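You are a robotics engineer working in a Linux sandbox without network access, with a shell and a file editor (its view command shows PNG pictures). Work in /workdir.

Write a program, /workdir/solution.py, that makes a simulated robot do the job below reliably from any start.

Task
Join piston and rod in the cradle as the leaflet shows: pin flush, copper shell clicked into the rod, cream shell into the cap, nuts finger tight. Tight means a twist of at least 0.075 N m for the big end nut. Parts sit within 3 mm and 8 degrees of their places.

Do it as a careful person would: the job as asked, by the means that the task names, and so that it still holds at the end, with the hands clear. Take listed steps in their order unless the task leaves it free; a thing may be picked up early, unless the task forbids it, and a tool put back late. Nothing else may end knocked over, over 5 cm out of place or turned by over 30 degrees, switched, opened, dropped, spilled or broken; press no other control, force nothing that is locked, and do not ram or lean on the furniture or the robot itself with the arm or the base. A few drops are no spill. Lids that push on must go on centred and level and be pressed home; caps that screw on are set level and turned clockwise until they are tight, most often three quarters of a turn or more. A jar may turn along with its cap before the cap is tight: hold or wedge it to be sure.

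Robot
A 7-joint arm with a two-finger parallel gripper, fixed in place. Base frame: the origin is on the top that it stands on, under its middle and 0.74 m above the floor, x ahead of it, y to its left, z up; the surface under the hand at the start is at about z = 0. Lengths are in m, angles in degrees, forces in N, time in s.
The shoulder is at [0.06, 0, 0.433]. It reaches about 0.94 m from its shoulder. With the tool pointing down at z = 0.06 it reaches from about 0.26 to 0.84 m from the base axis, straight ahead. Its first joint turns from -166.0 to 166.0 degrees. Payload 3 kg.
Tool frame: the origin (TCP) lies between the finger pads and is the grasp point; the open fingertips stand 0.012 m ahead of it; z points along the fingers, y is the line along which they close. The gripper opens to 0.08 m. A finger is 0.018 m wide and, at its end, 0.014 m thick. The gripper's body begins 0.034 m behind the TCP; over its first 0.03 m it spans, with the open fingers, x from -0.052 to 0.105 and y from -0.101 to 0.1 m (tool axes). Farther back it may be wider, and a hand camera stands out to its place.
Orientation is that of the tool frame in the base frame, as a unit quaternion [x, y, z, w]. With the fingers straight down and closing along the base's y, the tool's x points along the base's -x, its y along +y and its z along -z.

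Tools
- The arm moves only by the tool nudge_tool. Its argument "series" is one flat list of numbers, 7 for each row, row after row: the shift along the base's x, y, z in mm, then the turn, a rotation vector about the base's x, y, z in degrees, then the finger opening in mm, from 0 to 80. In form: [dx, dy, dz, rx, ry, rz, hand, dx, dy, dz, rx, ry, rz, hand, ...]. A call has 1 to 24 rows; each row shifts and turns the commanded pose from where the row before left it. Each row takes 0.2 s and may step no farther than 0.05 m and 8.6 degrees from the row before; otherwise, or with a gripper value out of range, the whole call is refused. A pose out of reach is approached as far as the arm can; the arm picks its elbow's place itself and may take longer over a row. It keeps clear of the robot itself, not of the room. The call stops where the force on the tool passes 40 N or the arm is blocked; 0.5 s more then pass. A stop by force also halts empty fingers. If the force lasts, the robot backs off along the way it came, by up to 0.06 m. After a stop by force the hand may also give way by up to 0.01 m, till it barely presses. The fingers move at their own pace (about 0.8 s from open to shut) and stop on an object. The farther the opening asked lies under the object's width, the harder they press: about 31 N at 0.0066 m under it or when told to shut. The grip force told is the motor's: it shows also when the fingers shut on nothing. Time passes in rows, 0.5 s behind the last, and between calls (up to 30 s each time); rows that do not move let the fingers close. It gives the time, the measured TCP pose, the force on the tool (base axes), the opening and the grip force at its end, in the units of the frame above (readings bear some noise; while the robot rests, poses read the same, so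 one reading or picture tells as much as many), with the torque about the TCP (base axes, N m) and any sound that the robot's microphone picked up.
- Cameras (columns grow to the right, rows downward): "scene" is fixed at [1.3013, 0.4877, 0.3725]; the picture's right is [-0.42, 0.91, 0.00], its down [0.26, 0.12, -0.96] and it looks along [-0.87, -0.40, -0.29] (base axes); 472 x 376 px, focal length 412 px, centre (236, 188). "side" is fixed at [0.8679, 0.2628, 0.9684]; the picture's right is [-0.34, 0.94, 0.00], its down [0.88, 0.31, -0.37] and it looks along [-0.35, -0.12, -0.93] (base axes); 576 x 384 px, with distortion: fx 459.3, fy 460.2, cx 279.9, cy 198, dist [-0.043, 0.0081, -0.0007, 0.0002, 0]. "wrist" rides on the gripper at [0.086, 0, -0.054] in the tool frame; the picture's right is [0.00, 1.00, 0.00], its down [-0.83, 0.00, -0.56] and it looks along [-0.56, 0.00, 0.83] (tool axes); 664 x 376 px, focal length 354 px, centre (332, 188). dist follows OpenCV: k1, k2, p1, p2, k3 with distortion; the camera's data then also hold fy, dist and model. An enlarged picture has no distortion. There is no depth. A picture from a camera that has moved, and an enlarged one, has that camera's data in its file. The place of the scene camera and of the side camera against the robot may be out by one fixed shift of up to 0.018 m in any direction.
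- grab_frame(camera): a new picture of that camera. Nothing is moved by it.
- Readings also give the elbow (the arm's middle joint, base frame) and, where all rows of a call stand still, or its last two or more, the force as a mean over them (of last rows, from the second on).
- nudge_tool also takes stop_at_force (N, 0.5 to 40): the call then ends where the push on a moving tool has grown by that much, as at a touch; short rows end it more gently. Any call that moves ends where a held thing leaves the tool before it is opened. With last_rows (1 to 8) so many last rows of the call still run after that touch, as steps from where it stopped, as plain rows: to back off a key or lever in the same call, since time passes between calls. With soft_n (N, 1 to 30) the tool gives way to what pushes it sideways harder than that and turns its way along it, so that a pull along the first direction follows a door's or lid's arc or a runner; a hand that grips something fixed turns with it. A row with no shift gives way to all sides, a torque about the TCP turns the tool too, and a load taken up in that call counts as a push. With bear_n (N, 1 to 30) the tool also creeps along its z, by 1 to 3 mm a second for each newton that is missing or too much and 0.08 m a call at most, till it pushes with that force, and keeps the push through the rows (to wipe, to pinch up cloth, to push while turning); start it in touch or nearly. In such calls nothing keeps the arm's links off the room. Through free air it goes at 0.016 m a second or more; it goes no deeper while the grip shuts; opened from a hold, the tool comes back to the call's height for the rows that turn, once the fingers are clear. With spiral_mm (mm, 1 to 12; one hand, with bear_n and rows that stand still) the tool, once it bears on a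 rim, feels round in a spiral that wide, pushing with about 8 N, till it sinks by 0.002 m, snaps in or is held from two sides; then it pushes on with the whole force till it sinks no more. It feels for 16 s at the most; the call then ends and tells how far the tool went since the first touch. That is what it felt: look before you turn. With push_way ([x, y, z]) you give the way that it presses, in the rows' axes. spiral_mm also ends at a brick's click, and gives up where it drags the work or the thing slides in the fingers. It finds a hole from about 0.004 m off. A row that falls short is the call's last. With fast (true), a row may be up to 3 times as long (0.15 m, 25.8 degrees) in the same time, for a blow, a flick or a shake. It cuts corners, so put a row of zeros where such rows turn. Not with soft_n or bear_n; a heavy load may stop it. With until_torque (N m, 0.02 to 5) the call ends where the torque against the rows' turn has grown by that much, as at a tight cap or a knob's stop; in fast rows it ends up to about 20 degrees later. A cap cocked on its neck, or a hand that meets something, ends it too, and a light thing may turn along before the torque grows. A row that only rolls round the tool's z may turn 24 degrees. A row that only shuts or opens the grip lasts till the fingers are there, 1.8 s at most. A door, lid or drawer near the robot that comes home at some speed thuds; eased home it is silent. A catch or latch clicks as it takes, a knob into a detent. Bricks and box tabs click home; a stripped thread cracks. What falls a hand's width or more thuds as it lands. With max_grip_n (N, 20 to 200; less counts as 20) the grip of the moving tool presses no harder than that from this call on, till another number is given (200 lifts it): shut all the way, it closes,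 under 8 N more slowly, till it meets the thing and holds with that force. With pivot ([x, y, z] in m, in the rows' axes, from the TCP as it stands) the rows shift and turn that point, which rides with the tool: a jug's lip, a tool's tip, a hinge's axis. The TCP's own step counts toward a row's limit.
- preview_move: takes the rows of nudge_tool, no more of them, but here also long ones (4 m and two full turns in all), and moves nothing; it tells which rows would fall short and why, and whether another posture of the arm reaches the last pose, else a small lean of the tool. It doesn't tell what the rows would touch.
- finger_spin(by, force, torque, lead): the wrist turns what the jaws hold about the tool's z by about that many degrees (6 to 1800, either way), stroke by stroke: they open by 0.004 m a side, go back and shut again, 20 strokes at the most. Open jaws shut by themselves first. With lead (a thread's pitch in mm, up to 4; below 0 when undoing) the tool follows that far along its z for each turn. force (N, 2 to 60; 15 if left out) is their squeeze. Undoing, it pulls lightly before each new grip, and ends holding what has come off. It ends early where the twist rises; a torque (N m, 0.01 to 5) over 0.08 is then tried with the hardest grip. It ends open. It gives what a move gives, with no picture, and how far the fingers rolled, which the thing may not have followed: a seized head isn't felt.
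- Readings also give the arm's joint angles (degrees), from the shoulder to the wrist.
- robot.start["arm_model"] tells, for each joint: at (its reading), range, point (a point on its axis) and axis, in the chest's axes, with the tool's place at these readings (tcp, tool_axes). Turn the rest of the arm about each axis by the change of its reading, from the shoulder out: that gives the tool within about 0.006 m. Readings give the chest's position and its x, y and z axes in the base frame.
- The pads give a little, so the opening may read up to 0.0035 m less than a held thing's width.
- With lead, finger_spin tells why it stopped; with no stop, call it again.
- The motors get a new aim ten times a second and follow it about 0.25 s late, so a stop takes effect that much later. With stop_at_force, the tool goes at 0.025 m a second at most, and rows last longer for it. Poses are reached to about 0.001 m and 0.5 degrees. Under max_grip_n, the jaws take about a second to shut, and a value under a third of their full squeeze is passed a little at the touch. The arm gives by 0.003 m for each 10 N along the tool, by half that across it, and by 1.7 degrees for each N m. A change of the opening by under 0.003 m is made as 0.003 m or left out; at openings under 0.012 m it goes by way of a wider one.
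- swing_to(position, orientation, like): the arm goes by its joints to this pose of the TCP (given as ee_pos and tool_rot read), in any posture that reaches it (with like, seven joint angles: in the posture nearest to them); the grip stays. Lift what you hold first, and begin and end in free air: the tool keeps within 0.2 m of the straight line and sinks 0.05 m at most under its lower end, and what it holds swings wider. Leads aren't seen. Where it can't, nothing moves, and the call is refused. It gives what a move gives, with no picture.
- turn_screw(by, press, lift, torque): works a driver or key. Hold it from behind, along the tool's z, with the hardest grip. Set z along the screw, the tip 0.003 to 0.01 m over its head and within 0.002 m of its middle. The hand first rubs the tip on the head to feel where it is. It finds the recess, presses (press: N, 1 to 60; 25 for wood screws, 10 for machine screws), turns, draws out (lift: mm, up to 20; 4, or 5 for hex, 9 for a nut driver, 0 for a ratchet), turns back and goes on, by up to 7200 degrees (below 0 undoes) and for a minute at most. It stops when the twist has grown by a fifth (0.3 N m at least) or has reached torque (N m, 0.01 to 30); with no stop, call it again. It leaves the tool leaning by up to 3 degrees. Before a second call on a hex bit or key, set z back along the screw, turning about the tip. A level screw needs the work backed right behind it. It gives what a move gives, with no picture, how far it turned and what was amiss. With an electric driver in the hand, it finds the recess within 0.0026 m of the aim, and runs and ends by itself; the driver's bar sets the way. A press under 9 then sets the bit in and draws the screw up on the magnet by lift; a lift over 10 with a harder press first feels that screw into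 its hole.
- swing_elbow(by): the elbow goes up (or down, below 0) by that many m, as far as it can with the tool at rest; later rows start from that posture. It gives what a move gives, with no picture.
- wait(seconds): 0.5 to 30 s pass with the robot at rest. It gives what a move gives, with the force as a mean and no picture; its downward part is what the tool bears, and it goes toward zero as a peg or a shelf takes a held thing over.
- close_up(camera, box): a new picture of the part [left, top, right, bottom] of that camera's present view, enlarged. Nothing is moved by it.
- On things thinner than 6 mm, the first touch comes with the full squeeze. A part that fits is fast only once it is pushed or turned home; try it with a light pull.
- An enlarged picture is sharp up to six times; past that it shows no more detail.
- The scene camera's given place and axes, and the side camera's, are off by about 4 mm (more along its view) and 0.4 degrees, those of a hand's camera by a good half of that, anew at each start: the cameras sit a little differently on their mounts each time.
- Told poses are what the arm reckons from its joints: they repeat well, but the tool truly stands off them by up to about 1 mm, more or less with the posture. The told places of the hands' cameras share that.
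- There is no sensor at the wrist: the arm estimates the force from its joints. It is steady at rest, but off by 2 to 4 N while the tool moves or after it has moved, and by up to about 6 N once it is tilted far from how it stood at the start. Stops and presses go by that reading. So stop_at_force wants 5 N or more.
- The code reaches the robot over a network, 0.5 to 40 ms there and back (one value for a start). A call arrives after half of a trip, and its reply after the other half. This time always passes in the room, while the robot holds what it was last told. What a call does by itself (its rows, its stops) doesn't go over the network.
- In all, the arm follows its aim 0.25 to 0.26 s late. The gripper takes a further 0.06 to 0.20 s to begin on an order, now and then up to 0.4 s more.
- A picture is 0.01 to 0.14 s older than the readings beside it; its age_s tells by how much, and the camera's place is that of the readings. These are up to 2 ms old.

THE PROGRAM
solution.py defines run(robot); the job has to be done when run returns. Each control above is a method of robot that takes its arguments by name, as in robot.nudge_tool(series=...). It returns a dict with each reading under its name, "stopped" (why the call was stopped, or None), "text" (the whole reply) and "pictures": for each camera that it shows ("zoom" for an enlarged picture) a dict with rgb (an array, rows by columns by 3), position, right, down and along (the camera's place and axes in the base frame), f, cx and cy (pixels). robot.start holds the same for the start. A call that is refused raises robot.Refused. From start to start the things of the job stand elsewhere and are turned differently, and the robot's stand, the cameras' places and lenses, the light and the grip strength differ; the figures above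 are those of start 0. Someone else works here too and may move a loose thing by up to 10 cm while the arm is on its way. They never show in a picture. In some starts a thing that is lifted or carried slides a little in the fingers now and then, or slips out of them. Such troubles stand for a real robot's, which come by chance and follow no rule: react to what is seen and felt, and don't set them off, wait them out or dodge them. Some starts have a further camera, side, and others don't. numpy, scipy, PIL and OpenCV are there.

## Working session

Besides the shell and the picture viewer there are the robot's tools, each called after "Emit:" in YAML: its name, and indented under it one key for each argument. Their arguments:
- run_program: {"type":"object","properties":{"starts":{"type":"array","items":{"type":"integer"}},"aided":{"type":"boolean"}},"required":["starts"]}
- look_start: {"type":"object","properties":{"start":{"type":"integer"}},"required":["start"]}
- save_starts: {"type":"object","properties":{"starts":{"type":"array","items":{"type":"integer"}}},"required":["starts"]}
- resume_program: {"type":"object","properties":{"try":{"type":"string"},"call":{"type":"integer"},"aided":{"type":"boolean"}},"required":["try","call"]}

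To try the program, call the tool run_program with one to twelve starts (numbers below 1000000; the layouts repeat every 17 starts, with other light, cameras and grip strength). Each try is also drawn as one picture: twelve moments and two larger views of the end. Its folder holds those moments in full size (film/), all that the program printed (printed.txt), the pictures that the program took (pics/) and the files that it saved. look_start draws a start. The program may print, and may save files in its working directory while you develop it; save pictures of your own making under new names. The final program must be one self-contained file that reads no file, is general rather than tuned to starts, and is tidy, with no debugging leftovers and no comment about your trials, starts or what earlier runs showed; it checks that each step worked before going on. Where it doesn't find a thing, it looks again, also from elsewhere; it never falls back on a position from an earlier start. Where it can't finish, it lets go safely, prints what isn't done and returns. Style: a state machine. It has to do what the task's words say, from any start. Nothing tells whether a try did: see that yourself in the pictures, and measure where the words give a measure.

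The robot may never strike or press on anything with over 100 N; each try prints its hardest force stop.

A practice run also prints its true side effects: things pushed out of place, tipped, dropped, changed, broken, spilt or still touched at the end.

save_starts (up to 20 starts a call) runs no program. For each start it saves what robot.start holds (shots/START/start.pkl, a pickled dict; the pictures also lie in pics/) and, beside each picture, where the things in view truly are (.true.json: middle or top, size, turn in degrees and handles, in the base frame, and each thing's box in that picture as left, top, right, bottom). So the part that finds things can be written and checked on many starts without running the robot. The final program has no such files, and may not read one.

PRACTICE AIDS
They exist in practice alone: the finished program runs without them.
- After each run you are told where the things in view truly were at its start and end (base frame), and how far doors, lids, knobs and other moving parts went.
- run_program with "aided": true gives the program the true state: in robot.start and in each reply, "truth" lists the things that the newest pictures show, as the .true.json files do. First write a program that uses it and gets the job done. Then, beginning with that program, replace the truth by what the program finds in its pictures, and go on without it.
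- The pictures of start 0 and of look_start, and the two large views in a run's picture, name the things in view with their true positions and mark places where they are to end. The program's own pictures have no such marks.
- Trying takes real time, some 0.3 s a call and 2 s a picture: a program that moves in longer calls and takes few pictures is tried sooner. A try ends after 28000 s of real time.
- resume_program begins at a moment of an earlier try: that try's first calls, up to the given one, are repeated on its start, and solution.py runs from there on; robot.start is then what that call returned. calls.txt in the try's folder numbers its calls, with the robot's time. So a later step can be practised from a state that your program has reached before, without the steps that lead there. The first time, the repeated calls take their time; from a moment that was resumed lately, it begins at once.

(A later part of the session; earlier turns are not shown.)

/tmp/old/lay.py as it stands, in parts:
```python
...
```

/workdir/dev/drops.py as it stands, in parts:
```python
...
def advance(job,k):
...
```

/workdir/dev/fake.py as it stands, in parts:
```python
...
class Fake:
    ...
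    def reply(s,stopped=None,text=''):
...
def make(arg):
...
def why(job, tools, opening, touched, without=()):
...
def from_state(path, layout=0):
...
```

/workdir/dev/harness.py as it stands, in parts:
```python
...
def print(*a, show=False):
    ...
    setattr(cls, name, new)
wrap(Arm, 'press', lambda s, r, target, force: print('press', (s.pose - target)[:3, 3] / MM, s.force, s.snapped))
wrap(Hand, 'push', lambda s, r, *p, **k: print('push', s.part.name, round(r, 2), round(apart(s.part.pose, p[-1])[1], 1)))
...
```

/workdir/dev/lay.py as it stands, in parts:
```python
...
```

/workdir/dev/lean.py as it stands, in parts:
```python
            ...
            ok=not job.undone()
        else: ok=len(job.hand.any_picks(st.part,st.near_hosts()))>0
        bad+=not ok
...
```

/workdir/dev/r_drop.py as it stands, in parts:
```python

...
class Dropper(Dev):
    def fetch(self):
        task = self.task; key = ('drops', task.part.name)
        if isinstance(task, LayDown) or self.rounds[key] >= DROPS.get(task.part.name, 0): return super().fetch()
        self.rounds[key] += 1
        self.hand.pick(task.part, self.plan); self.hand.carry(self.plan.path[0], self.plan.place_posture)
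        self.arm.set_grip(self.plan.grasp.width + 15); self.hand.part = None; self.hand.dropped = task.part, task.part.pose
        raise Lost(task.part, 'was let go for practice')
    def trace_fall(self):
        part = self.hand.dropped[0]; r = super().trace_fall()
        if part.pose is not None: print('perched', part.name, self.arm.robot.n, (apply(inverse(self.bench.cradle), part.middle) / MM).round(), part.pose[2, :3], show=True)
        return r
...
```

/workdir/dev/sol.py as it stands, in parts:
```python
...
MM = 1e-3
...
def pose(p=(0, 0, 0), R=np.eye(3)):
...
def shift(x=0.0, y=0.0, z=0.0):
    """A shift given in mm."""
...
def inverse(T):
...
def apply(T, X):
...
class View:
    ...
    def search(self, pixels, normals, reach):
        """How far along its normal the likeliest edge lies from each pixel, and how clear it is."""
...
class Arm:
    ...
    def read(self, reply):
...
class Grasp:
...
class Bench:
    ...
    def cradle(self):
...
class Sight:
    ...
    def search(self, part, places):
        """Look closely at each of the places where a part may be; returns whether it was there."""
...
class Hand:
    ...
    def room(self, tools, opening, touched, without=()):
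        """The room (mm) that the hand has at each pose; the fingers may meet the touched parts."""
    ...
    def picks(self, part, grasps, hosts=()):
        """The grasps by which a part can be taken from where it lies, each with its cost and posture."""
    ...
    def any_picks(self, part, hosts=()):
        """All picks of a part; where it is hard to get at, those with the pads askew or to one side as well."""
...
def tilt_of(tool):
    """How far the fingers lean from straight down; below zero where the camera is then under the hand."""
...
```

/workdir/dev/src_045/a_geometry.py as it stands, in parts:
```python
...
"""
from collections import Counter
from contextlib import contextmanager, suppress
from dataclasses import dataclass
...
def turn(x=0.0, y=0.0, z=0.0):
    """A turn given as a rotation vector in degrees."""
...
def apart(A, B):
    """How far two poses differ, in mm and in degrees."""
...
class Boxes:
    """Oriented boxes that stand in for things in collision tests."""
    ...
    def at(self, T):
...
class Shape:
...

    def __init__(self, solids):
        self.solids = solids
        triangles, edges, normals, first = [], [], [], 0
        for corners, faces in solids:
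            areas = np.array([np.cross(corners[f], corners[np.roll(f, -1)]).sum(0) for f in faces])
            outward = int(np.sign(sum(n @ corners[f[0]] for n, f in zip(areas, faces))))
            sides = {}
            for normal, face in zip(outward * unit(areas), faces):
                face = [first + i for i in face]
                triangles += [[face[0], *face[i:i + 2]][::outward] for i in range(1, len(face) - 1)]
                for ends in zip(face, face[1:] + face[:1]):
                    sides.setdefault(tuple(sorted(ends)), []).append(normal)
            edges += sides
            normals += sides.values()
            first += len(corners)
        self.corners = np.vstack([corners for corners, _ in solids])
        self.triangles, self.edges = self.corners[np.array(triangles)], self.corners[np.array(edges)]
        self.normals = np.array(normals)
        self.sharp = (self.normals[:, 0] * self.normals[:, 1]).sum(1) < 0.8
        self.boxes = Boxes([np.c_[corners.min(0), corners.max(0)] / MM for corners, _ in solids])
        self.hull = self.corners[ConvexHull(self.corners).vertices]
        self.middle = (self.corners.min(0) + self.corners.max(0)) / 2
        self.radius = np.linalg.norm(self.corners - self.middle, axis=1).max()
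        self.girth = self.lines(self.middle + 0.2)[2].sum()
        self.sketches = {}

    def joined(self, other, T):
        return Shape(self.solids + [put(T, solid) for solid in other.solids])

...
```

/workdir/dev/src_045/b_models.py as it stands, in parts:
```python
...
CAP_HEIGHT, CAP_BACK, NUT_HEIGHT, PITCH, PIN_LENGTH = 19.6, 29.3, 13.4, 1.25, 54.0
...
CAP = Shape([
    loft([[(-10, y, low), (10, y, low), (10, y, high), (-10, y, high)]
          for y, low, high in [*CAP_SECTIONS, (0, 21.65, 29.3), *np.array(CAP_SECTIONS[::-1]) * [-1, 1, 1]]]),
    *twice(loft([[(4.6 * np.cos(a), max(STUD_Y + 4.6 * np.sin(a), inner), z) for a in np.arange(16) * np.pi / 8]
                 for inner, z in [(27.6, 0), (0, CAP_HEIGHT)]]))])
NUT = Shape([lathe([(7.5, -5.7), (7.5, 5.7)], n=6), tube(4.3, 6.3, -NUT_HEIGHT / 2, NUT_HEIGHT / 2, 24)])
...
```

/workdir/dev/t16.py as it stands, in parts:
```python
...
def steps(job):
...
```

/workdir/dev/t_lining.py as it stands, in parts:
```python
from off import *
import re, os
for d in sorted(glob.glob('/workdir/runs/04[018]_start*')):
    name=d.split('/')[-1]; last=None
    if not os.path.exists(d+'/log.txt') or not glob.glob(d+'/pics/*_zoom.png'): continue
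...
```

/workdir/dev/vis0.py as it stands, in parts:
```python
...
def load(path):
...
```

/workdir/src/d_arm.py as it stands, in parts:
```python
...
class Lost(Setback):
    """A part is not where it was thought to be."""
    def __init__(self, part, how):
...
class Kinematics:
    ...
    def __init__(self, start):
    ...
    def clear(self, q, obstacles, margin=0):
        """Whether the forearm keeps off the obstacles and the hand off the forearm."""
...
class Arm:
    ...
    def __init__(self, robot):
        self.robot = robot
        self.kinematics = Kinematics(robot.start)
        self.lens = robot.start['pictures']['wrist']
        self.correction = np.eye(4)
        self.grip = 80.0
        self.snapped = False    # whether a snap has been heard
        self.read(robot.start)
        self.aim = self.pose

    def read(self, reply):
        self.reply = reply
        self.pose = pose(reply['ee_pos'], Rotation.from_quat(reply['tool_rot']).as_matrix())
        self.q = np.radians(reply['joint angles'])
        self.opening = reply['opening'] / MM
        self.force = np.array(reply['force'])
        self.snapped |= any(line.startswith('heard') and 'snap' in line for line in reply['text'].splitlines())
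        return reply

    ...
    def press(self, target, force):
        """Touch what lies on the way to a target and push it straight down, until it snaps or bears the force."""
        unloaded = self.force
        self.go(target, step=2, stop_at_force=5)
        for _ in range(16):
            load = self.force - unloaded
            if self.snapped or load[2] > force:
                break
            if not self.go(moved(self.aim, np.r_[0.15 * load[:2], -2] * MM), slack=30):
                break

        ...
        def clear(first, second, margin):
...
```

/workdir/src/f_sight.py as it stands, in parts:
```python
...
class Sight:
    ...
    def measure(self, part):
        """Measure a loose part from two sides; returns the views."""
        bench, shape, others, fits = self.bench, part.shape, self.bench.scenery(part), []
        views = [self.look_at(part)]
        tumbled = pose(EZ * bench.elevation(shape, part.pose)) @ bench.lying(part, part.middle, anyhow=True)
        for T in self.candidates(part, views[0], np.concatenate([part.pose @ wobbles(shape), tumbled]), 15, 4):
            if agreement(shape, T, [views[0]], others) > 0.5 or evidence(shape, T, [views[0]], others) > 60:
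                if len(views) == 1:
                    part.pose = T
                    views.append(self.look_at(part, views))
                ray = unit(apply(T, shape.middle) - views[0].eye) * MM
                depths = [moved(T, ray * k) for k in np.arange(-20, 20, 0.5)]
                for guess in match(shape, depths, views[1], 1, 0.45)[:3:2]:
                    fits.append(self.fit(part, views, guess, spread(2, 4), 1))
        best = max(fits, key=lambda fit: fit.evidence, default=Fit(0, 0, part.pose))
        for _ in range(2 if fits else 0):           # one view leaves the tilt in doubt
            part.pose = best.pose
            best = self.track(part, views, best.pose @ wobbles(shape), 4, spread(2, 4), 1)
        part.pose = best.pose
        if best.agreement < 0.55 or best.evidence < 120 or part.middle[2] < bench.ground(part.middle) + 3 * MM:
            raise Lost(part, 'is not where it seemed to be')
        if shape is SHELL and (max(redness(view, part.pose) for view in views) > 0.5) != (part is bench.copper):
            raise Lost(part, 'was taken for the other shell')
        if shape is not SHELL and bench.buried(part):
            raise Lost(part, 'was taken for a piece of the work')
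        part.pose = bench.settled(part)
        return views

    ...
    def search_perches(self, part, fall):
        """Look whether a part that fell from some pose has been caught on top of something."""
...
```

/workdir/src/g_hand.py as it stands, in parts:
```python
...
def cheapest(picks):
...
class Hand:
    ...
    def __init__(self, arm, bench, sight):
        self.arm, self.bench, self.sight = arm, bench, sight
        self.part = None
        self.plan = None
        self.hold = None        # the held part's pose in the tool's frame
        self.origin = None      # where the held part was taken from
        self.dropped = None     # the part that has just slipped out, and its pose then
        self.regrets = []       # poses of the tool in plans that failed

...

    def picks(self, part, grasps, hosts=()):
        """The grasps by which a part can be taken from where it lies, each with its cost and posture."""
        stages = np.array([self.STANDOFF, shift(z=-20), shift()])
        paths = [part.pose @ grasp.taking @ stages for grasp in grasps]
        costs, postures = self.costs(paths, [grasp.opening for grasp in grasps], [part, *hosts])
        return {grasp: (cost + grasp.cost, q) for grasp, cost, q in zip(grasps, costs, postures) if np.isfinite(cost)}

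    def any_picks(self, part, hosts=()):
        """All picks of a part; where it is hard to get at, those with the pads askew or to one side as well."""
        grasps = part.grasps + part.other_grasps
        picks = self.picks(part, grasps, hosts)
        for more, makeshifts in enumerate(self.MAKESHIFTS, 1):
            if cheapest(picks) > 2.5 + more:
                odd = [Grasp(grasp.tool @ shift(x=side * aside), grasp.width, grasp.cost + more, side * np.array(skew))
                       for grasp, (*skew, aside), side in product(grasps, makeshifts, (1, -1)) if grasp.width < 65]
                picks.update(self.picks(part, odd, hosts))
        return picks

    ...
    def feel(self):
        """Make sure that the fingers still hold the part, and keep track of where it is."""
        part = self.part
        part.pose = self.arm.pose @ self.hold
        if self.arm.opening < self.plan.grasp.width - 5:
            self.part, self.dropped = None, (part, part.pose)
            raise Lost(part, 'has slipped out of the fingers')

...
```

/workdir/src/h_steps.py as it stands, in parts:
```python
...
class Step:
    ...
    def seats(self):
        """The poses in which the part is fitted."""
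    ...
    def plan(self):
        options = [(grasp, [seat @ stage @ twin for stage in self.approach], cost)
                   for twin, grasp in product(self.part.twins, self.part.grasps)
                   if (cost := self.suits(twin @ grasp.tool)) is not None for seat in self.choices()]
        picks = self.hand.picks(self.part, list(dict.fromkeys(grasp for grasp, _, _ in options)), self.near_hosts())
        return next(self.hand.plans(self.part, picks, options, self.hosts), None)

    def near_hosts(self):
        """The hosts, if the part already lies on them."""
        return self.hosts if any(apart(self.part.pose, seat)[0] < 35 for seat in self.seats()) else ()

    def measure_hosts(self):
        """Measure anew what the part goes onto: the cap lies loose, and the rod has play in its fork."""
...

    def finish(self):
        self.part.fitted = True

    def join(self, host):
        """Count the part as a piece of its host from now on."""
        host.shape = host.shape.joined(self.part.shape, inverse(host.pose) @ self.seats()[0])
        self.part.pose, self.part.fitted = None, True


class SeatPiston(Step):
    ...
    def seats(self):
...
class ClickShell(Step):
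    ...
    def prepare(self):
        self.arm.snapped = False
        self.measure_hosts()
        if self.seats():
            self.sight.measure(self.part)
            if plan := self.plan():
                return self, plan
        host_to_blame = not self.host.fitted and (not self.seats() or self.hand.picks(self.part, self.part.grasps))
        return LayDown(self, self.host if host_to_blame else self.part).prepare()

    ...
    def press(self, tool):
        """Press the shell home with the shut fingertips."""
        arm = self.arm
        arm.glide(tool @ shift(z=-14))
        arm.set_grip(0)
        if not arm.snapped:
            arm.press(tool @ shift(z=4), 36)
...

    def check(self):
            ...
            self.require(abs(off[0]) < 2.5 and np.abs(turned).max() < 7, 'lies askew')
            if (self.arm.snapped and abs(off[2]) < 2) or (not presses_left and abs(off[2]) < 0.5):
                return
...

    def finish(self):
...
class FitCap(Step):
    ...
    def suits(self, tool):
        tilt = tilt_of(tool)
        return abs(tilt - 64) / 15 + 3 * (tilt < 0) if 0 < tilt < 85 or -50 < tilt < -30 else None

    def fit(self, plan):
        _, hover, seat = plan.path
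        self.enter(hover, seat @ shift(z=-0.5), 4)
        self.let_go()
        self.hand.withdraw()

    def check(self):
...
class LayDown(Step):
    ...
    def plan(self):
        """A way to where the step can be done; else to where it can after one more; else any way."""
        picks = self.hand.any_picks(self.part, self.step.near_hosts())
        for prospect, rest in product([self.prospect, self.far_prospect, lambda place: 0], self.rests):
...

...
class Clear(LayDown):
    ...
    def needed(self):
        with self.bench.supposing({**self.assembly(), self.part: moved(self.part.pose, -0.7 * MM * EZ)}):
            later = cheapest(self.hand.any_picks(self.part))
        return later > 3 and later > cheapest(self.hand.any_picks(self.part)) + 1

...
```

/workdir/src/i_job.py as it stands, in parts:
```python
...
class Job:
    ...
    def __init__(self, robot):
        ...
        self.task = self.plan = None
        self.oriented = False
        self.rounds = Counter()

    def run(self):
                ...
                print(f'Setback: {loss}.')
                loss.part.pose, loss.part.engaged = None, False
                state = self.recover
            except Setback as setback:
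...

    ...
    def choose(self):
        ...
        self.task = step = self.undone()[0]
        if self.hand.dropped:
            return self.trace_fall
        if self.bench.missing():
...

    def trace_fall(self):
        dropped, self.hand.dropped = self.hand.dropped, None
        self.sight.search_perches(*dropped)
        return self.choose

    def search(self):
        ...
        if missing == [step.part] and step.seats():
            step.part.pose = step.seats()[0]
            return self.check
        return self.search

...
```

View /workdir/runs/048_start13/film.png

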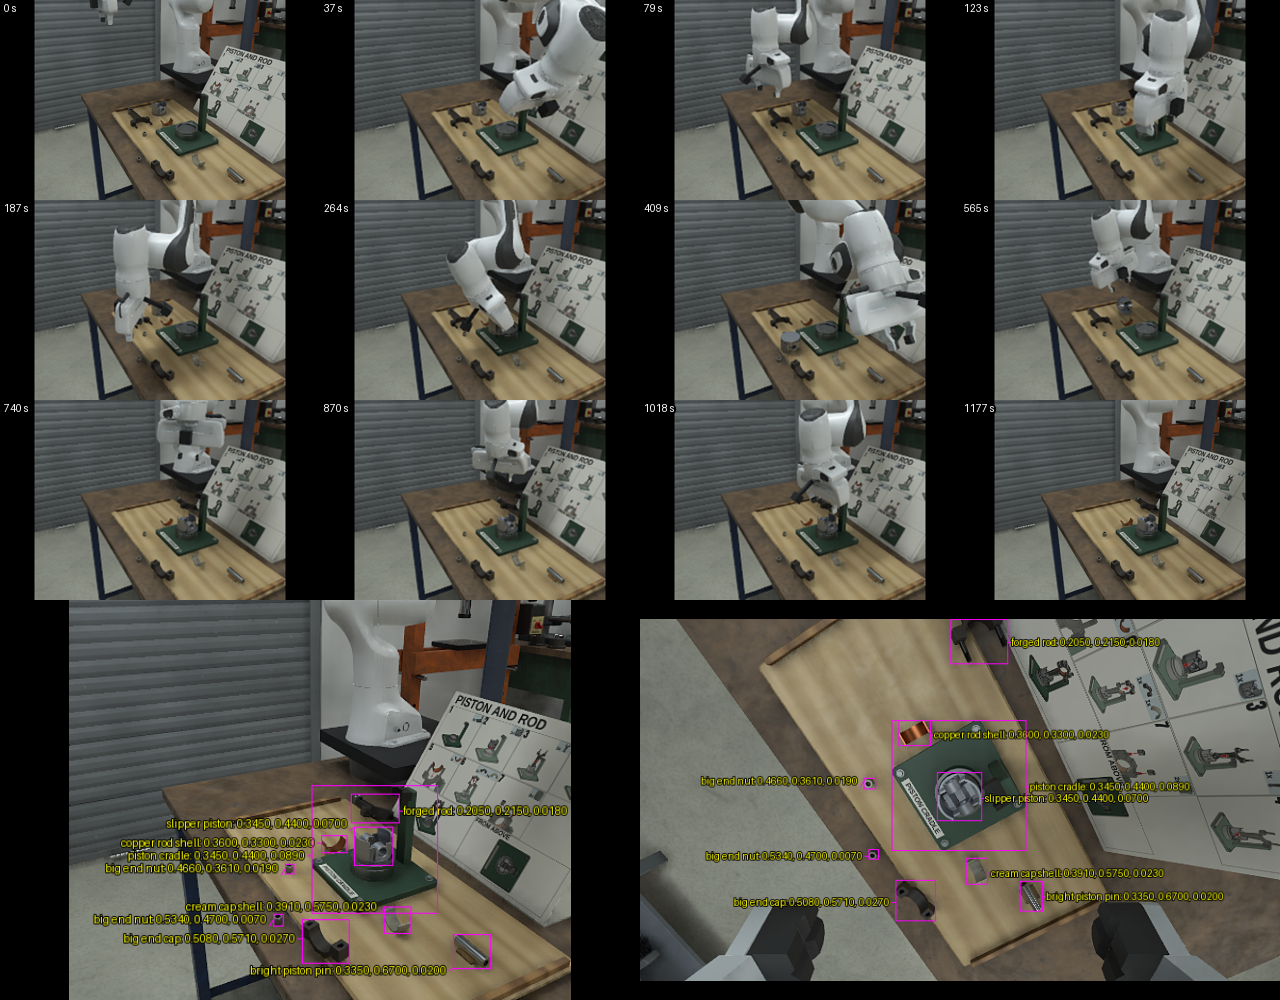

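```bash
cd /workdir && python3 - <<'EOF'
import glob,re
for f in sorted(glob.glob('runs/0[34]*/log.txt')):
    L=open(f).read().splitlines()
    for i,l in enumerate(L):
        if 'measure failed' in l and 'seemed' in l:
            j=i-1
            while 'redness' in L[j]: j-=1
            m=re.search(r'track (.*) \[(\d+), (\d+)\] ([\d.]+)/(-?\d+)',L[j])
            if m and float(m[4])>=0.55: print(f.split('/')[1],m[1],m[3],m[4],m[5],l[l.rindex('['):])
EOF
grep -n "" runs/048_start15/log.txt | sed -n '/second nut was let go/,/nowhere/p' | grep -v "cradle fit\|redness" | cut -c1-200 | head -60
```

```text
035_start540 rod 221 0.67 216 [-109.9   -15.07   22.34]
037_start623 rod 237 0.66 201 [157.89 -31.01  22.37]
039_start513 rod 320 0.70 229 [-180.05 -130.34   22.84]
040_start408 second nut 115 0.68 52 [209.77   9.99  21.54]
040_start616 cream shell 629 0.71 80 [35.8  16.95 34.65]
041_start730 first nut 743 0.65 138 [ 67.57 -67.24  26.91]
044_start1 rod 473 0.76 266 [  38.14 -129.85   21.82]
047_start16 second nut 1423 0.57 133 [236.55   9.01  20.37]
047_start16 second nut 1666 0.61 167 [234.23   9.29  20.44]
047_start16 second nut 1779 0.65 136 [-68.69 -73.24  32.08]
047_start16 second nut 1862 0.62 37 [-69.5  -68.08  27.77]
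048_start13 piston 243 0.71 112 [   0.55 -135.8    34.84]
048_start13 piston 310 0.79 118 [   0.64 -135.73   35.32]
048_start13 piston 391 0.72 119 [-200.     29.99   43.03]
048_start14 second nut 1265 0.67 166 [209.73  10.33  23.4 ]
048_start14 second nut 1530 0.59 149 [232.61   9.2   18.16]
048_start14 second nut 1664 0.69 155 [-68.08 -70.04  26.53]
048_start14 second nut 1758 0.61 161 [224.43   9.53  17.57]
048_start14 second nut 1850 0.67 142 [-68.01 -68.22  19.96]
048_start15 second nut 1191 0.65 169 [235.74   8.55  20.7 ]
048_start15 second nut 1460 0.67 142 [-69.89 -67.69  26.79]
048_start15 second nut 1469 0.59 114 [ 68.9  -68.72  27.33]
048_start15 second nut 1474 0.60 158 [228.74   8.98  19.33]
048_start15 second nut 1657 0.55 89 [-68.85 -72.35  29.89]
048_start15 second nut 1810 0.70 157 [-70.47  64.65  28.35]
048_start16 cap 944 0.58 120 [  0.4   27.88 218.56]
358:Setback: the second nut was let go for practice.
361:== saved 1032 t 1651.1 real 2142 cpu 391
362:  track second nut [1034, 1037] 0.85/304 moved [-0.01  0.02 -0.01] [0.15 0.01 0.01] sway [0.06 0.16 0.05]
363:  track second nut [1034, 1037] 0.85/305 moved [-0.  0. -0.] [ 0.02 -0.    0.  ] sway [0.07 0.16 0.05]
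364:  measure second nut [1034, 1037] 0.85/305 [  1.9   -4.45 206.53] up [-0.05  0.98 -0.18] moved [-2.64  3.41 -9.68]
365:perched second nut 1037 [  2.  -4. 207.] [-0.05  0.98 -0.18]
366:== saved 1037 t 1661.0 real 2153 cpu 396
367:  track rod [1040, 1043] 0.68/145 moved [ 0.08  0.27 -0.02] [ 0.1  -0.05 -0.26] sway [-0.25 -0.22  0.17]
368:  track second nut [1047, 1050] 0.75/205 moved [-0.02  0.17  0.2 ] [-2.32  1.14 -0.18] sway [-0.11  0.19  0.01]
369:  track second nut [1047, 1050] 0.75/205 moved [-0.    0.    0.01] [-0.12  0.06 -0.01] sway [-0.1   0.19  0.01]
370:  measure second nut [1047, 1050] 0.75/205 [  1.86  -4.53 206.78] up [-0.05  0.98 -0.17] moved [ 0.03 -0.09  0.25]
371:plan RunNut second nut cost 2.1 w13 skew (0, 0, 0) tilt 100 > 7 [ 18.  40.  -0. 135.  74. 101. -22.] [ 59.  -3.   0. 153. -13.  33. -35.]
372:  track second nut [1056] 0.84/129 moved [ 0.14 -0.39 -0.03] [-0.12 -0.16 -0.06] sway [-0. -0.  0.]
373: #1058 nudge_tool [-15.57  22.76   4.86   0.     0.     0.  ] g23 {'stop_at_force': 7} [296.  320.7 200.1] F [-0.7, 2.0, 1.5] T [0.14, 0.13, 0.02] o23.0/0.1  stopped in row 6: FORCE's line, as far
374:Setback: the fingers met something on their way to the second nut.
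377:== saved 1066 t 1707.2 real 2193 cpu 403
378:  track rod [1069, 1072] 0.69/142 moved [ 0.04 -0.05  0.01] [-0.25  0.19 -0.03] sway [-0.18 -0.27  0.02]
379:  track second nut [1076, 1079] 0.78/232 moved [ 0.01 -0.    0.07] [ 0.38 -0.23 -0.03] sway [-0.1   0.12  0.01]
380:  track second nut [1076, 1079] 0.77/227 moved [0.   0.01 0.01] [ 0.07 -0.02 -0.  ] sway [-0.09  0.12  0.01]
381:  measure second nut [1076, 1079] 0.77/227 [  1.86  -4.55 206.77] up [ 0.    0.98 -0.19] moved [ 0.02 -0.02 -0.01]
382:plan RunNut second nut cost 2.1 w13 skew (0, 0, 0) tilt -101 > 8 [  18.   41.    0.  134.   74.  102. -145.] [ 59.  -3.   0. 153. -13.  33. -95.]
383:  track second nut [1085] 0.43/16 moved [ 0.52 -0.24 -0.  ] [0.02 0.04 0.02] sway [-0. -0.  0.]
384:Setback: the second nut has been moved.
387:== saved 1092 t 1751.2 real 2228 cpu 411
388:  measure failed the second nut is not where it seemed to be 1162 [-69.52 -67.84  26.99]
389:  measure failed the second nut is not where it seemed to be 1186 [ 69.02 -67.94  26.77]
390:  track second nut [1188, 1191] 0.66/171 moved [ 0.39  2.79 -0.02] [ 0.87 -3.28 -0.02] sway [ 0.17 -0.15 -0.03]
391:  track second nut [1188, 1191] 0.65/169 moved [0.08 0.5  0.07] [-0.86  1.06 -0.18] sway [-0.01  0.03  0.  ]
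392:  measure failed the second nut is not where it seemed to be 1191 [235.74   8.55  20.7 ]
393:  track second nut [1228, 1230] 0.43/50 moved [0.07 0.17 0.06] [-1.19 -0.66  0.33] sway [ 0.01 -0.03 -0.01]
394:  track second nut [1228, 1230] 0.42/43 moved [0.03 0.14 0.05] [-0.4  -0.87  0.06] sway [-0.01 -0.03 -0.01]
395:  measure failed the second nut is not where it seemed to be 1230 [227.01   9.    19.85]
396:  track second nut [1232, 1236] 0.34/-7 moved [-1.12 -3.31 -0.89] [6.91 8.33 6.33] sway [ 0.04 -0.02 -0.03]
397:  track second nut [1232, 1236] 0.38/20 moved [-0.21  0.14 -0.4 ] [ 0.8   0.82 -0.49] sway [-0.08  0.07  0.03]
398:  measure failed the second nut is not where it seemed to be 1236 [72.63 65.04 28.37]
399:Setback: the second nut is nowhere to be seen.
```

```bash
cd /workdir/dev && cat t_lwhy.py; grep "measure second nut" ../runs/048_start7/log.txt | tail -3; ls ../runs/048_start7/state_* | tail -30 | tr '\n' ' '; ls ../runs/048_start13/state_* | tr '\n' ' '; grep "measure rod" ../runs/048_start13/log.txt | tail -2; cat t_931.py
```

```text
from lean import *
for a in sys.argv[1:]:
    k,seed=map(int,a.split(':')); job,text=lean_case(k,seed); part=job.steps[k].part; b=job.bench; h=job.hand
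    gs=part.grasps+part.other_grasps
    T=np.array([part.pose@g.taking for g in gs])
    room=np.array([min(h.room([t,t@shift(z=-20),t@shift(z=-42)],g.opening,[part])) for t,g in zip(T,gs)])
    print(text,'base',(part.middle/MM).round(),'axes',(inverse(b.cradle)@part.pose)[:3,[0,2]].T.round(2).tolist(),'free',(room>0).sum(),'picks',len(h.picks(part,gs)),len(h.any_picks(part)))
    for i in np.argsort(-room)[:3]:
        print('  w',gs[i].width,'room',room[i].round(1),'tilt',round(tilt_of(T[i])),end=''); why(job,[T[i]],gs[i].opening,[part])
  measure second nut [1179, 1181] 0.80/294 [30.17 58.35 30.5 ] up [0.87 0.5  0.  ] moved [ 0.46 -0.17  0.13]
  measure second nut [1194, 1197] 0.79/273 [29.94 58.78 30.48] up [0. 1. 0.] moved [-0.47  0.13 -0.02]
  measure second nut [1210, 1212] 0.78/287 [30.39 58.37 30.83] up [0. 1. 0.] moved [0.6  0.03 0.34]
../runs/048_start7/state_1186.pkl ../runs/048_start7/state_1202.pkl ../runs/048_start7/state_1217.pkl ../runs/048_start7/state_131.pkl ../runs/048_start7/state_137.pkl ../runs/048_start7/state_165.pkl ../runs/048_start7/state_203.pkl ../runs/048_start7/state_21.pkl ../runs/048_start7/state_229.pkl ../runs/048_start7/state_267.pkl ../runs/048_start7/state_323.pkl ../runs/048_start7/state_357.pkl ../runs/048_start7/state_365.pkl ../runs/048_start7/state_407.pkl ../runs/048_start7/state_461.pkl ../runs/048_start7/state_476.pkl ../runs/048_start7/state_512.pkl ../runs/048_start7/state_548.pkl ../runs/048_start7/state_553.pkl ../runs/048_start7/state_599.pkl ../runs/048_start7/state_659.pkl ../runs/048_start7/state_663.pkl ../runs/048_start7/state_714.pkl ../runs/048_start7/state_756.pkl ../runs/048_start7/state_799.pkl ../runs/048_start7/state_803.pkl ../runs/048_start7/state_838.pkl ../runs/048_start7/state_914.pkl ../runs/048_start7/state_954.pkl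 ../runs/048_start7/state_98.pkl ../runs/048_start13/state_108.pkl ../runs/048_start13/state_140.pkl ../runs/048_start13/state_146.pkl ../runs/048_start13/state_164.pkl ../runs/048_start13/state_199.pkl ../runs/048_start13/state_21.pkl ../runs/048_start13/state_238.pkl ../runs/048_start13/state_248.pkl ../runs/048_start13/state_286.pkl ../runs/048_start13/state_305.pkl ../runs/048_start13/state_315.pkl ../runs/048_start13/state_353.pkl ../runs/048_start13/state_396.pkl ../runs/048_start13/state_437.pkl ../runs/048_start13/state_478.pkl ../runs/048_start13/state_517.pkl ../runs/048_start13/state_541.pkl ../runs/048_start13/state_581.pkl ../runs/048_start13/state_598.pkl ../runs/048_start13/state_614.pkl ../runs/048_start13/state_630.pkl ../runs/048_start13/state_644.pkl ../runs/048_start13/state_659.pkl ../runs/048_start13/state_675.pkl ../runs/048_start13/state_690.pkl ../runs/048_start13/state_706.pkl ../runs/048_start13/state_721.pkl ../runs/048_start13/state_737.pkl ../runs/048_start13/state_752.pkl   measure rod [729, 732] 0.76/308 [-224.97  140.22   18.25] up [0.95 0.31 0.09] moved [-0.17  0.07 -0.09]
  measure rod [744, 747] 0.76/308 [-225.1   140.1    18.17] up [0.95 0.31 0.09] moved [ 0.12 -0.13 -0.08]
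from drops import *
import json
from PIL import Image
d='/workdir/runs/046_start931/pics/'
def view(n):
    p=json.load(open(d+f'{n}_zoom.json')); p['rgb']=np.array(Image.open(d+f'{n}_zoom.png').convert('RGB')); return View(p)
def setup():
    job=make('13'); advance(job,1); job.precautions=[]; b=job.bench
    b.copper.pose=b.rested(SHELL,pose([.386,.324,.02])@turn(z=-131)@pose(-SHELL.middle))
    try: b.rod.pose=pickle.load(open('/workdir/dev/rod931.pkl','rb')); return job
    except FileNotFoundError: pass
    vs=[view(375),view(377)]; v=vs[0]; fits=[]
    for T in job.sight.candidates(b.rod,v,b.lying(b.rod,np.array([.366,.385,.049]),True),15,4):
        ray=unit(apply(T,ROD.middle)-v.eye)*MM
        g=match(ROD,[moved(T,ray*k) for k in np.arange(-20,20,.5)],vs[1],5,.45)[0]
        fits.append(job.sight.fit(b.rod,vs,g,spread(4,6),2,sway=3))
    f=max(fits,key=lambda f:f.evidence); print(f.agreement,f.evidence,apply(f.pose,ROD.middle))
    b.rod.pose=moved(f.pose,[.366,.385,.049]-apply(f.pose,ROD.middle))
    b.rod.pose=moved(b.rod.pose,-EZ*MM*ROD.boxes.gap(b.rod.pose,b.supports())[0]) if 0 else b.rod.pose
    pickle.dump(b.rod.pose,open('/workdir/dev/rod931.pkl','wb')); return job
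if __name__=='__main__':
    job=setup(); b=job.bench; h=job.hand; part=b.rod
    print((inverse(b.cradle)@part.pose).round(3), ROD.boxes.gap(part.pose,b.supports()), ROD.boxes.gap(part.pose,b.things(part)))
    gs=part.grasps+part.other_grasps
    print(len(h.picks(part,gs,job.steps[1].near_hosts())), len(h.any_picks(part)))
    for w in sorted({g.width for g in gs}):
        some=[g for g in gs if g.width==w]; room=h.room([part.pose@g.taking for g in some],some[0].opening,[part]); print(w,room.max().round(1),len(h.picks(part,some)))
    LOG.clear(); job.steps=job.steps[:2]; job.review=job.leave=lambda:None; job.run(); print(' | '.join(LOG))
```

```bash
cd /workdir/dev && cat > t_swhy.py <<'EOF'
"""usage: t_swhy.py run/state.pkl part_index"""
from fake import *
job=from_state(sys.argv[1]); b=job.bench; h=job.hand; part=b.parts[int(sys.argv[2])]
gs=part.grasps+part.other_grasps
gs+= [Grasp(g.tool @ shift(x=side * aside), g.width, g.cost, side * np.array(skew)) for g,(*skew,aside),side in product(gs,sum(map(list,h.MAKESHIFTS),[]),(1,-1)) if g.width<65] if len(sys.argv)>3 else []
T=np.array([part.pose@g.taking for g in gs]); up=T[:,2,2]<0.3; T=T[up]; gs=[g for g,u in zip(gs,up) if u]
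op=np.array([g.opening for g in gs]); room=np.zeros(len(gs))
for o in set(op): room[op==o]=np.min([h.room(T[op==o]@shift(z=-z),o,[part]) for z in (0,20,42)],0)
print('base',(part.middle/MM).round(),'cradle',(apply(inverse(b.cradle),part.middle)/MM).round(),'axes',(inverse(b.cradle)@part.pose)[:3,[0,2]].T.round(2).tolist(),'free',(room>0).sum(),'picks',len(h.picks(part,gs)),len(h.any_picks(part)))
for i in np.argsort(-room)[:8]:
    print('  w',gs[i].width,gs[i].skew,'room',room[i].round(1),'tilt',round(tilt_of(T[i])),(b.cradle[:3,:3].T@T[i][:3,2]).round(2),end=''); why(job,[T[i]],gs[i].opening,[part])
EOF
python3 t_swhy.py 048_start7/state_1217.pkl 7 odd; python3 t_swhy.py 048_start13/state_752.pkl 1 odd
```

```text
base [394. 342.  31.] cradle [30. 58. 31.] axes [[0.62, -0.79, -0.0], [-0.79, -0.62, 0.0]] free 0 picks 0 0
  w 15 [  0   0 -16] room -0.0 tilt 46 [-0.57 -0.44 -0.69]    [('hand', 'fixture', 2.0), ('fingers', 'fixture', -7.8), ('fingers', 'bolts', -1.2)] [ 54.  55.  -1.  99. -22.  70. -30.] [0.05]
  w 15 [  0   0 -16] room -0.0 tilt 46 [-0.57 -0.44 -0.69]    [('hand', 'fixture', 2.0), ('fingers', 'fixture', -9.5), ('fingers', 'bolts', -1.2)] [ 54.  55.  -1.  99. -22.  70. -30.] [0.05]
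  w 15 [  0   0 -16] room -0.0 tilt -30 [-0.39 -0.31 -0.87]    [('hand', 'leaflet', 2.0), ('fingers', 'fixture', -7.5)] [  24.   52.   26.  111.  -46.   58. -196.] [1.04]
  w 13 [ 0  0 32] room -0.0 tilt -37 [-0.58  0.13 -0.8 ]    [('hand', 'board', 2.0), ('fingers', 'fixture', -6.8)] [  15.   57.   29.  103.  -21.   65. -181.] [0.45]
  w 13 [ 0  0 32] room -0.1 tilt 56 [-0.8  -0.22 -0.56]    [('hand', 'fixture', 1.9), ('fingers', 'fixture', -2.0)] [ 50.  64.  -0.  81.  -9.  90. -11.] [0.09]
  w 15 [  0   0 -16] room -0.2 tilt 50 [-0.6  -0.47 -0.64]    [('hand', 'fixture', 1.8), ('fingers', 'fixture', -6.6), ('fingers', 'bolts', 2.3)] [ 55.  57.  -1.  96. -22.  75. -30.] [0.05]
  w 15 [  0   0 -16] room -0.2 tilt 50 [-0.6  -0.47 -0.64]    [('hand', 'fixture', 1.8), ('fingers', 'fixture', -8.2), ('fingers', 'bolts', 2.3)] [ 55.  57.  -1.  96. -22.  74. -30.] [0.06]
  w 13 [ 0  0 16] room -0.2 tilt -39 [-0.62  0.08 -0.78]    [('hand', 'board', 1.8), ('fingers', 'fixture', -9.4)] [  16.   59.   30.  100.  -24.   69. -195.] [1.01]
base [206. 214.  18.] cradle [-225.  140.   18.] axes [[-0.06, 0.31, 0.95], [0.99, -0.08, 0.09]] free 0 picks 0 0
  w 22.5 [10  0  0] room -46.8 tilt 84 [ 0.99  0.05 -0.1 ]    [('hand', 'table', -38.0), ('hand', 'board', -10.2), ('hand', 'rails', -18.7), ('hand', 'leaflet', -44.8), ('hand', 'rod', -15.6), ('wrist', 'table', -40.5), ('fingers', 'table', -4.1), ('fingers', 'leaflet', -23.4)] [  -4.   81.  -17.  163.  -72.  -30. -206.] [inf]
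  w 22.5 [10  0  0] room -48.5 tilt 81 [ 0.99  0.03 -0.16]    [('hand', 'table', -32.1), ('hand', 'board', -7.5), ('hand', 'rails', -15.4), ('hand', 'leaflet', -46.5), ('hand', 'rod', -15.6), ('wrist', 'table', -31.6), ('wrist', 'stand', -0.3), ('fingers', 'table', -2.4), ('fingers', 'leaflet', -22.8)] [  19.   77.  -33.  171.  -64.  -30. -206.] [inf]
  w 22.5 [10  0  0] room -50.4 tilt 77 [ 0.97  0.01 -0.23]    [('hand', 'table', -28.3), ('hand', 'board', -6.2), ('hand', 'rails', -12.2), ('hand', 'leaflet', -48.4), ('hand', 'rod', -15.4), ('wrist', 'table', -22.7), ('wrist', 'stand', -10.9), ('fingers', 'leaflet', -22.3)] [  1.  62.   0. 149.  97.  79. -48.] [0.25]
  w 22.5 [10  0  0] room -51.1 tilt 88 [ 1.    0.07 -0.03]    [('hand', 'table', -43.8), ('hand', 'board', -12.9), ('hand', 'rails', -18.7), ('hand', 'leaflet', -43.7), ('hand', 'rod', -15.3), ('wrist', 'table', -49.1), ('fingers', 'table', -5.9), ('fingers', 'leaflet', -23.9)] [ -63.   96.   15.  115. -153.  -30. -201.] [inf]
  w 22.5 [10  0  0] room -52.5 tilt 73 [ 0.96 -0.01 -0.29]    [('hand', 'table', -24.3), ('hand', 'board', -9.7), ('hand', 'stand', -0.2), ('hand', 'rails', -8.9), ('hand', 'leaflet', -50.5), ('hand', 'rod', -14.9), ('wrist', 'table', -13.6), ('wrist', 'stand', -21.1), ('fingers', 'leaflet', -21.7)] [  2.  60.   1. 151. 102.  76. -48.] [0.26]
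  w 25.8 [10  0  0] room -54.0 tilt -18 [-0.3  -0.09 -0.95]    [('hand', 'stand', -6.5), ('hand', 'leaflet', -52.0), ('wrist', 'leaflet', -8.3), ('fingers', 'leaflet', -12.1)] [  33.   38.   14.  151.  -89.   24. -125.] [0.34]
  w 25.8 [-10   0   0] room -54.0 tilt 18 [-0.3  -0.09 -0.95]    [('hand', 'stand', -6.5), ('hand', 'leaflet', -52.0), ('wrist', 'leaflet', -19.7), ('fingers', 'leaflet', -12.1)] [ 33.  38.  14. 151. -89.  24.  55.] [0.35]
  w 25.8 [-10   0   0] room -54.1 tilt 15 [-0.23 -0.1  -0.97]    [('hand', 'stand', -12.2), ('hand', 'leaflet', -52.1), ('wrist', 'leaflet', -20.0), ('fingers', 'leaflet', -12.1)] [ 29.  39.  16. 151. -99.  24.  62.] [0.41]
```

```bash
cd /workdir && grep -n "snapped\|near_hosts" src/*.py dev/harness.py dev/fake.py dev/lean.py dev/drops.py && python3 - <<'EOF'
def sub(f, a, b, n=1):
    s = open(f).read(); assert s.count(a) == n, (f, a, s.count(a)); open(f, 'w').write(s.replace(a, b))
# sounds
sub('src/d_arm.py', "        self.snapped = False    # whether a snap has been heard\n", "        self.heard = set()      # the sounds since this was last cleared\n")
sub('src/d_arm.py', "        self.snapped |= any(line.startswith('heard') and 'snap' in line for line in reply['text'].splitlines())\n",
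    "        self.heard.update(*(re.findall(r'\\w+', line) for line in re.findall(r'heard:(.*)', reply['text'])))\n")
sub('src/d_arm.py', "if self.snapped or load[2] > force:", "if 'snap' in self.heard or load[2] > force:")
sub('src/a_geometry.py', "from collections import Counter\n", "import re\nfrom collections import Counter\n")
sub('src/h_steps.py', "        self.arm.snapped = False\n", "        self.arm.heard.clear()\n")
sub('src/h_steps.py', "if not arm.snapped:", "if 'snap' not in arm.heard:")
sub('src/h_steps.py', "(self.arm.snapped and abs", "('snap' in self.arm.heard and abs")
sub('src/h_steps.py', '''    def finish(self):
        self.join(self.host)
''', '''    def finish(self):
        self.arm.heard.clear()
        self.join(self.host)
''')
sub('src/h_steps.py', '''        return abs(tilt - 64) / 15 + 3 * (tilt < 0) if 0 < tilt < 85 or -50 < tilt < -30 else None
''', '''        return abs(tilt - 64) / 15 + 3 * (tilt < 0) if 0 < tilt < 85 or -50 < tilt < -30 else None

    def prepare(self):
        if 'pop' in self.arm.heard:
            self.part.shape, self.bench.cream.fitted = CAP, False
            raise Lost(self.bench.cream, 'has been knocked out of the cap')
        return super().prepare()
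''')
# any loose part that is lost may be perched
sub('src/g_hand.py', "        self.dropped = None     # the part that has just slipped out, and its pose then\n", "")
sub('src/g_hand.py', "            self.part, self.dropped = None, (part, part.pose)\n", "            self.part = None\n")
sub('src/i_job.py', '''        self.oriented = False
''', '''        self.fall = None        # a loose part that has just been lost, and its last pose
        self.oriented = False
''')
sub('src/i_job.py', '''                loss.part.pose, loss.part.engaged = None, False
''', '''                self.fall = None if loss.part.engaged else (loss.part, loss.part.pose)
                loss.part.pose, loss.part.engaged = None, False
''')
sub('src/i_job.py', "        if self.hand.dropped:\n", "        if self.fall:\n")
sub('src/i_job.py', '''        dropped, self.hand.dropped = self.hand.dropped, None
        self.sight.search_perches(*dropped)
''', '''        fall, self.fall = self.fall, None
        self.sight.search_perches(*fall)
''')
sub('src/i_job.py', "            step.part.pose = step.seats()[0]\n", "            step.part.pose, step.part.engaged = step.seats()[0], True\n")
sub('src/h_steps.py', "        self.part.pose, self.part.fitted = None, True\n", "        self.part.pose, self.part.engaged, self.part.fitted = None, True, True\n")
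sub('src/f_sight.py', "best.evidence < 120", "best.evidence < 100")
# hosts are obstacles when picking; finer boxes for the cap
sub('src/h_steps.py', '''    def near_hosts(self):
        """The hosts, if the part already lies on them."""
        return self.hosts if any(apart(self.part.pose, seat)[0] < 35 for seat in self.seats()) else ()

''', '')
sub('src/h_steps.py', "for grasp, _, _ in options)), self.near_hosts())", "for grasp, _, _ in options)))")
sub('src/h_steps.py', "any_picks(self.part, self.step.near_hosts())", "any_picks(self.part)")
sub('src/g_hand.py', "def picks(self, part, grasps, hosts=()):", "def picks(self, part, grasps):")
sub('src/g_hand.py', "for grasp in grasps], [part, *hosts])", "for grasp in grasps], [part])")
sub('src/g_hand.py', "def any_picks(self, part, hosts=()):", "def any_picks(self, part):")
sub('src/g_hand.py', "self.picks(part, grasps, hosts)", "self.picks(part, grasps)")
sub('src/g_hand.py', "self.picks(part, odd, hosts)", "self.picks(part, odd)")
sub('src/a_geometry.py', "    def __init__(self, solids):\n", "    def __init__(self, solids, boxes=None):\n")
sub('src/a_geometry.py', "        self.boxes = Boxes([np.c_[corners.min(0)", "        self.boxes = boxes or Boxes([np.c_[corners.min(0)")
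sub('src/a_geometry.py', "for solid in other.solids])", "for solid in other.solids], self.boxes + other.boxes.at(T))")
sub('src/b_models.py', "for inner, z in [(27.6, 0), (0, CAP_HEIGHT)]]))])", "for inner, z in [(27.6, 0), (0, CAP_HEIGHT)]]))],\n    Boxes([[-10, 10, -y, y, 0, z] for y, z in [(37.4, CAP_HEIGHT), (18, 23.5), (12, CAP_BACK)]]))")
sub('dev/harness.py', "s.force, s.snapped", "s.force, s.heard")
sub('dev/lean.py', "any_picks(st.part,st.near_hosts())", "any_picks(st.part)")
sub('dev/r_drop.py', "; self.hand.dropped = task.part, task.part.pose", "")
sub('dev/r_drop.py', "self.hand.dropped[0]", "self.fall[0]")
EOF
grep -n "CAP_BACK" src/*.py; ./build.sh; cp dev/final_045.py solution.py; cd dev; cat > t_seat.py <<'EOF'
from drops import *
rng=np.random.default_rng(0)
odd={0:[shift(),turn(z=10),shift(z=3)@turn(x=6),shift(y=-35,z=8.3),shift(x=12,z=5)@turn(y=-10)],
     1:[shift(),turn(x=8),shift(z=3)@turn(x=-2,z=5),shift(x=2)@turn(x=4,y=3),turn(x=25),shift(z=15)@turn(x=20)],
     3:[shift(),turn(x=20),shift(x=3,z=1),shift(z=3)@turn(y=8),turn(x=50)],
     4:[shift(),turn(x=20),shift(x=3,z=1),shift(z=3)@turn(y=8),turn(x=50),turn(x=70)],
     5:[shift(),shift(z=5)@turn(x=4),shift(y=4,z=29.4),shift(z=15)@turn(x=-9)],
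     6:[shift(z=8),shift(z=9)@turn(x=10),shift(y=-29.5,z=9.7),shift(y=-9,x=2,z=2.5)@turn(x=85)],
     7:[shift(z=8),shift(z=9)@turn(x=10),shift(y=29.5,z=9.7),shift(y=9,x=2,z=2.5)@turn(x=85),shift(y=9,x=-2,z=3.5)@turn(x=80)@turn(z=30)]}
for k,Ts in odd.items():
  for L in sys.argv[1:]:
    job=make(L); advance(job,k); st=job.steps[k]; out=[]
    if k==4 and not st.seats(): continue
    for T in Ts:
        st.part.pose=st.seats()[0]@T
        p=st.plan(); out.append(f'{p.cost:.1f}' if p else f'({cheapest(job.hand.any_picks(st.part)):.1f})')
    print(st.part.name,L,*out,flush=True)
EOF
timeout 560 python3 t_seat.py 2 7 11 13 15
```

```text
src/d_arm.py:136:        self.snapped = False    # whether a snap has been heard
src/d_arm.py:146:        self.snapped |= any(line.startswith('heard') and 'snap' in line for line in reply['text'].splitlines())
src/d_arm.py:189:            if self.snapped or load[2] > force:
src/h_steps.py:37:        picks = self.hand.picks(self.part, list(dict.fromkeys(grasp for grasp, _, _ in options)), self.near_hosts())
src/h_steps.py:40:    def near_hosts(self):
src/h_steps.py:244:        self.arm.snapped = False
src/h_steps.py:264:        if not arm.snapped:
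src/h_steps.py:277:            if (self.arm.snapped and abs(off[2]) < 2) or (not presses_left and abs(off[2]) < 0.5):
src/h_steps.py:468:        picks = self.hand.any_picks(self.part, self.step.near_hosts())
dev/harness.py:132:wrap(Arm, 'press', lambda s, r, target, force: print('press', (s.pose - target)[:3, 3] / MM, s.force, s.snapped))
dev/lean.py:49:        else: ok=len(job.hand.any_picks(st.part,st.near_hosts()))>0
src/b_models.py:10:CAP_HEIGHT, CAP_BACK, NUT_HEIGHT, PITCH, PIN_LENGTH = 19.6, 29.3, 13.4, 1.25, 54.0
src/b_models.py:44:    Boxes([[-10, 10, -y, y, 0, z] for y, z in [(37.4, CAP_HEIGHT), (18, 23.5), (12, CAP_BACK)]]))
piston 2 2.1 2.1 2.1 2.1 2.2
piston 7 2.1 2.1 2.1 2.1 2.3
piston 11 2.1 2.1 2.1 2.1 2.4
piston 13 2.0 2.0 2.0 1.9 2.1
piston 15 2.3 2.3 2.3 2.3 2.6
rod 2 3.8 4.6 4.5 4.1 3.6 3.5
rod 7 3.7 4.5 5.0 3.7 3.4 3.4
rod 11 3.4 3.6 4.1 3.1 3.0 3.1
rod 13 3.9 3.8 3.7 3.8 3.5 3.6
rod 15 3.5 3.7 4.9 3.1 3.0 3.1
copper shell 2 3.6 (2.3) 4.0 3.8 (2.3)
copper shell 7 3.6 (2.3) 3.9 3.8 (2.3)
copper shell 11 3.9 (2.4) 4.2 4.0 (2.4)
copper shell 13 3.6 (2.3) 3.9 3.8 (2.3)
copper shell 15 3.7 (2.5) 4.0 3.9 (2.5)
cream shell 2 1.1 1.0 2.7 2.6 (1.0) (1.0)
cream shell 7 1.5 (1.3) 3.1 3.1 (1.3) (1.3)
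cream shell 11 2.0 3.1 3.5 2.7 (1.1) (1.3)
cream shell 13 0.8 1.4 2.4 2.4 (1.1) (1.1)
cream shell 15 (1.0) (0.5) (2.6) (1.8) (1.0) (1.0)
cap 2 1.4 1.4 1.7 0.9
cap 7 1.4 1.4 1.7 0.9
cap 11 1.3 1.4 1.7 0.9
cap 13 1.5 1.5 1.8 1.0
cap 15 1.3 1.4 1.7 0.9
first nut 2 2.0 2.2 1.9 (1.8)
first nut 7 2.0 2.2 1.9 (1.8)
first nut 11 2.4 2.5 2.2 (1.8)
first nut 13 2.0 2.2 1.9 (1.9)
first nut 15 2.0 2.3 1.9 (1.7)
second nut 2 2.0 1.9 1.9 (1.8) 3.6
second nut 7 2.0 1.9 1.9 (1.8) 3.6
second nut 11 2.2 2.1 2.2 (1.8) 3.7
second nut 13 2.0 1.9 1.9 (1.7) 3.5
second nut 15 2.1 2.1 2.0 (1.9) 3.6
```

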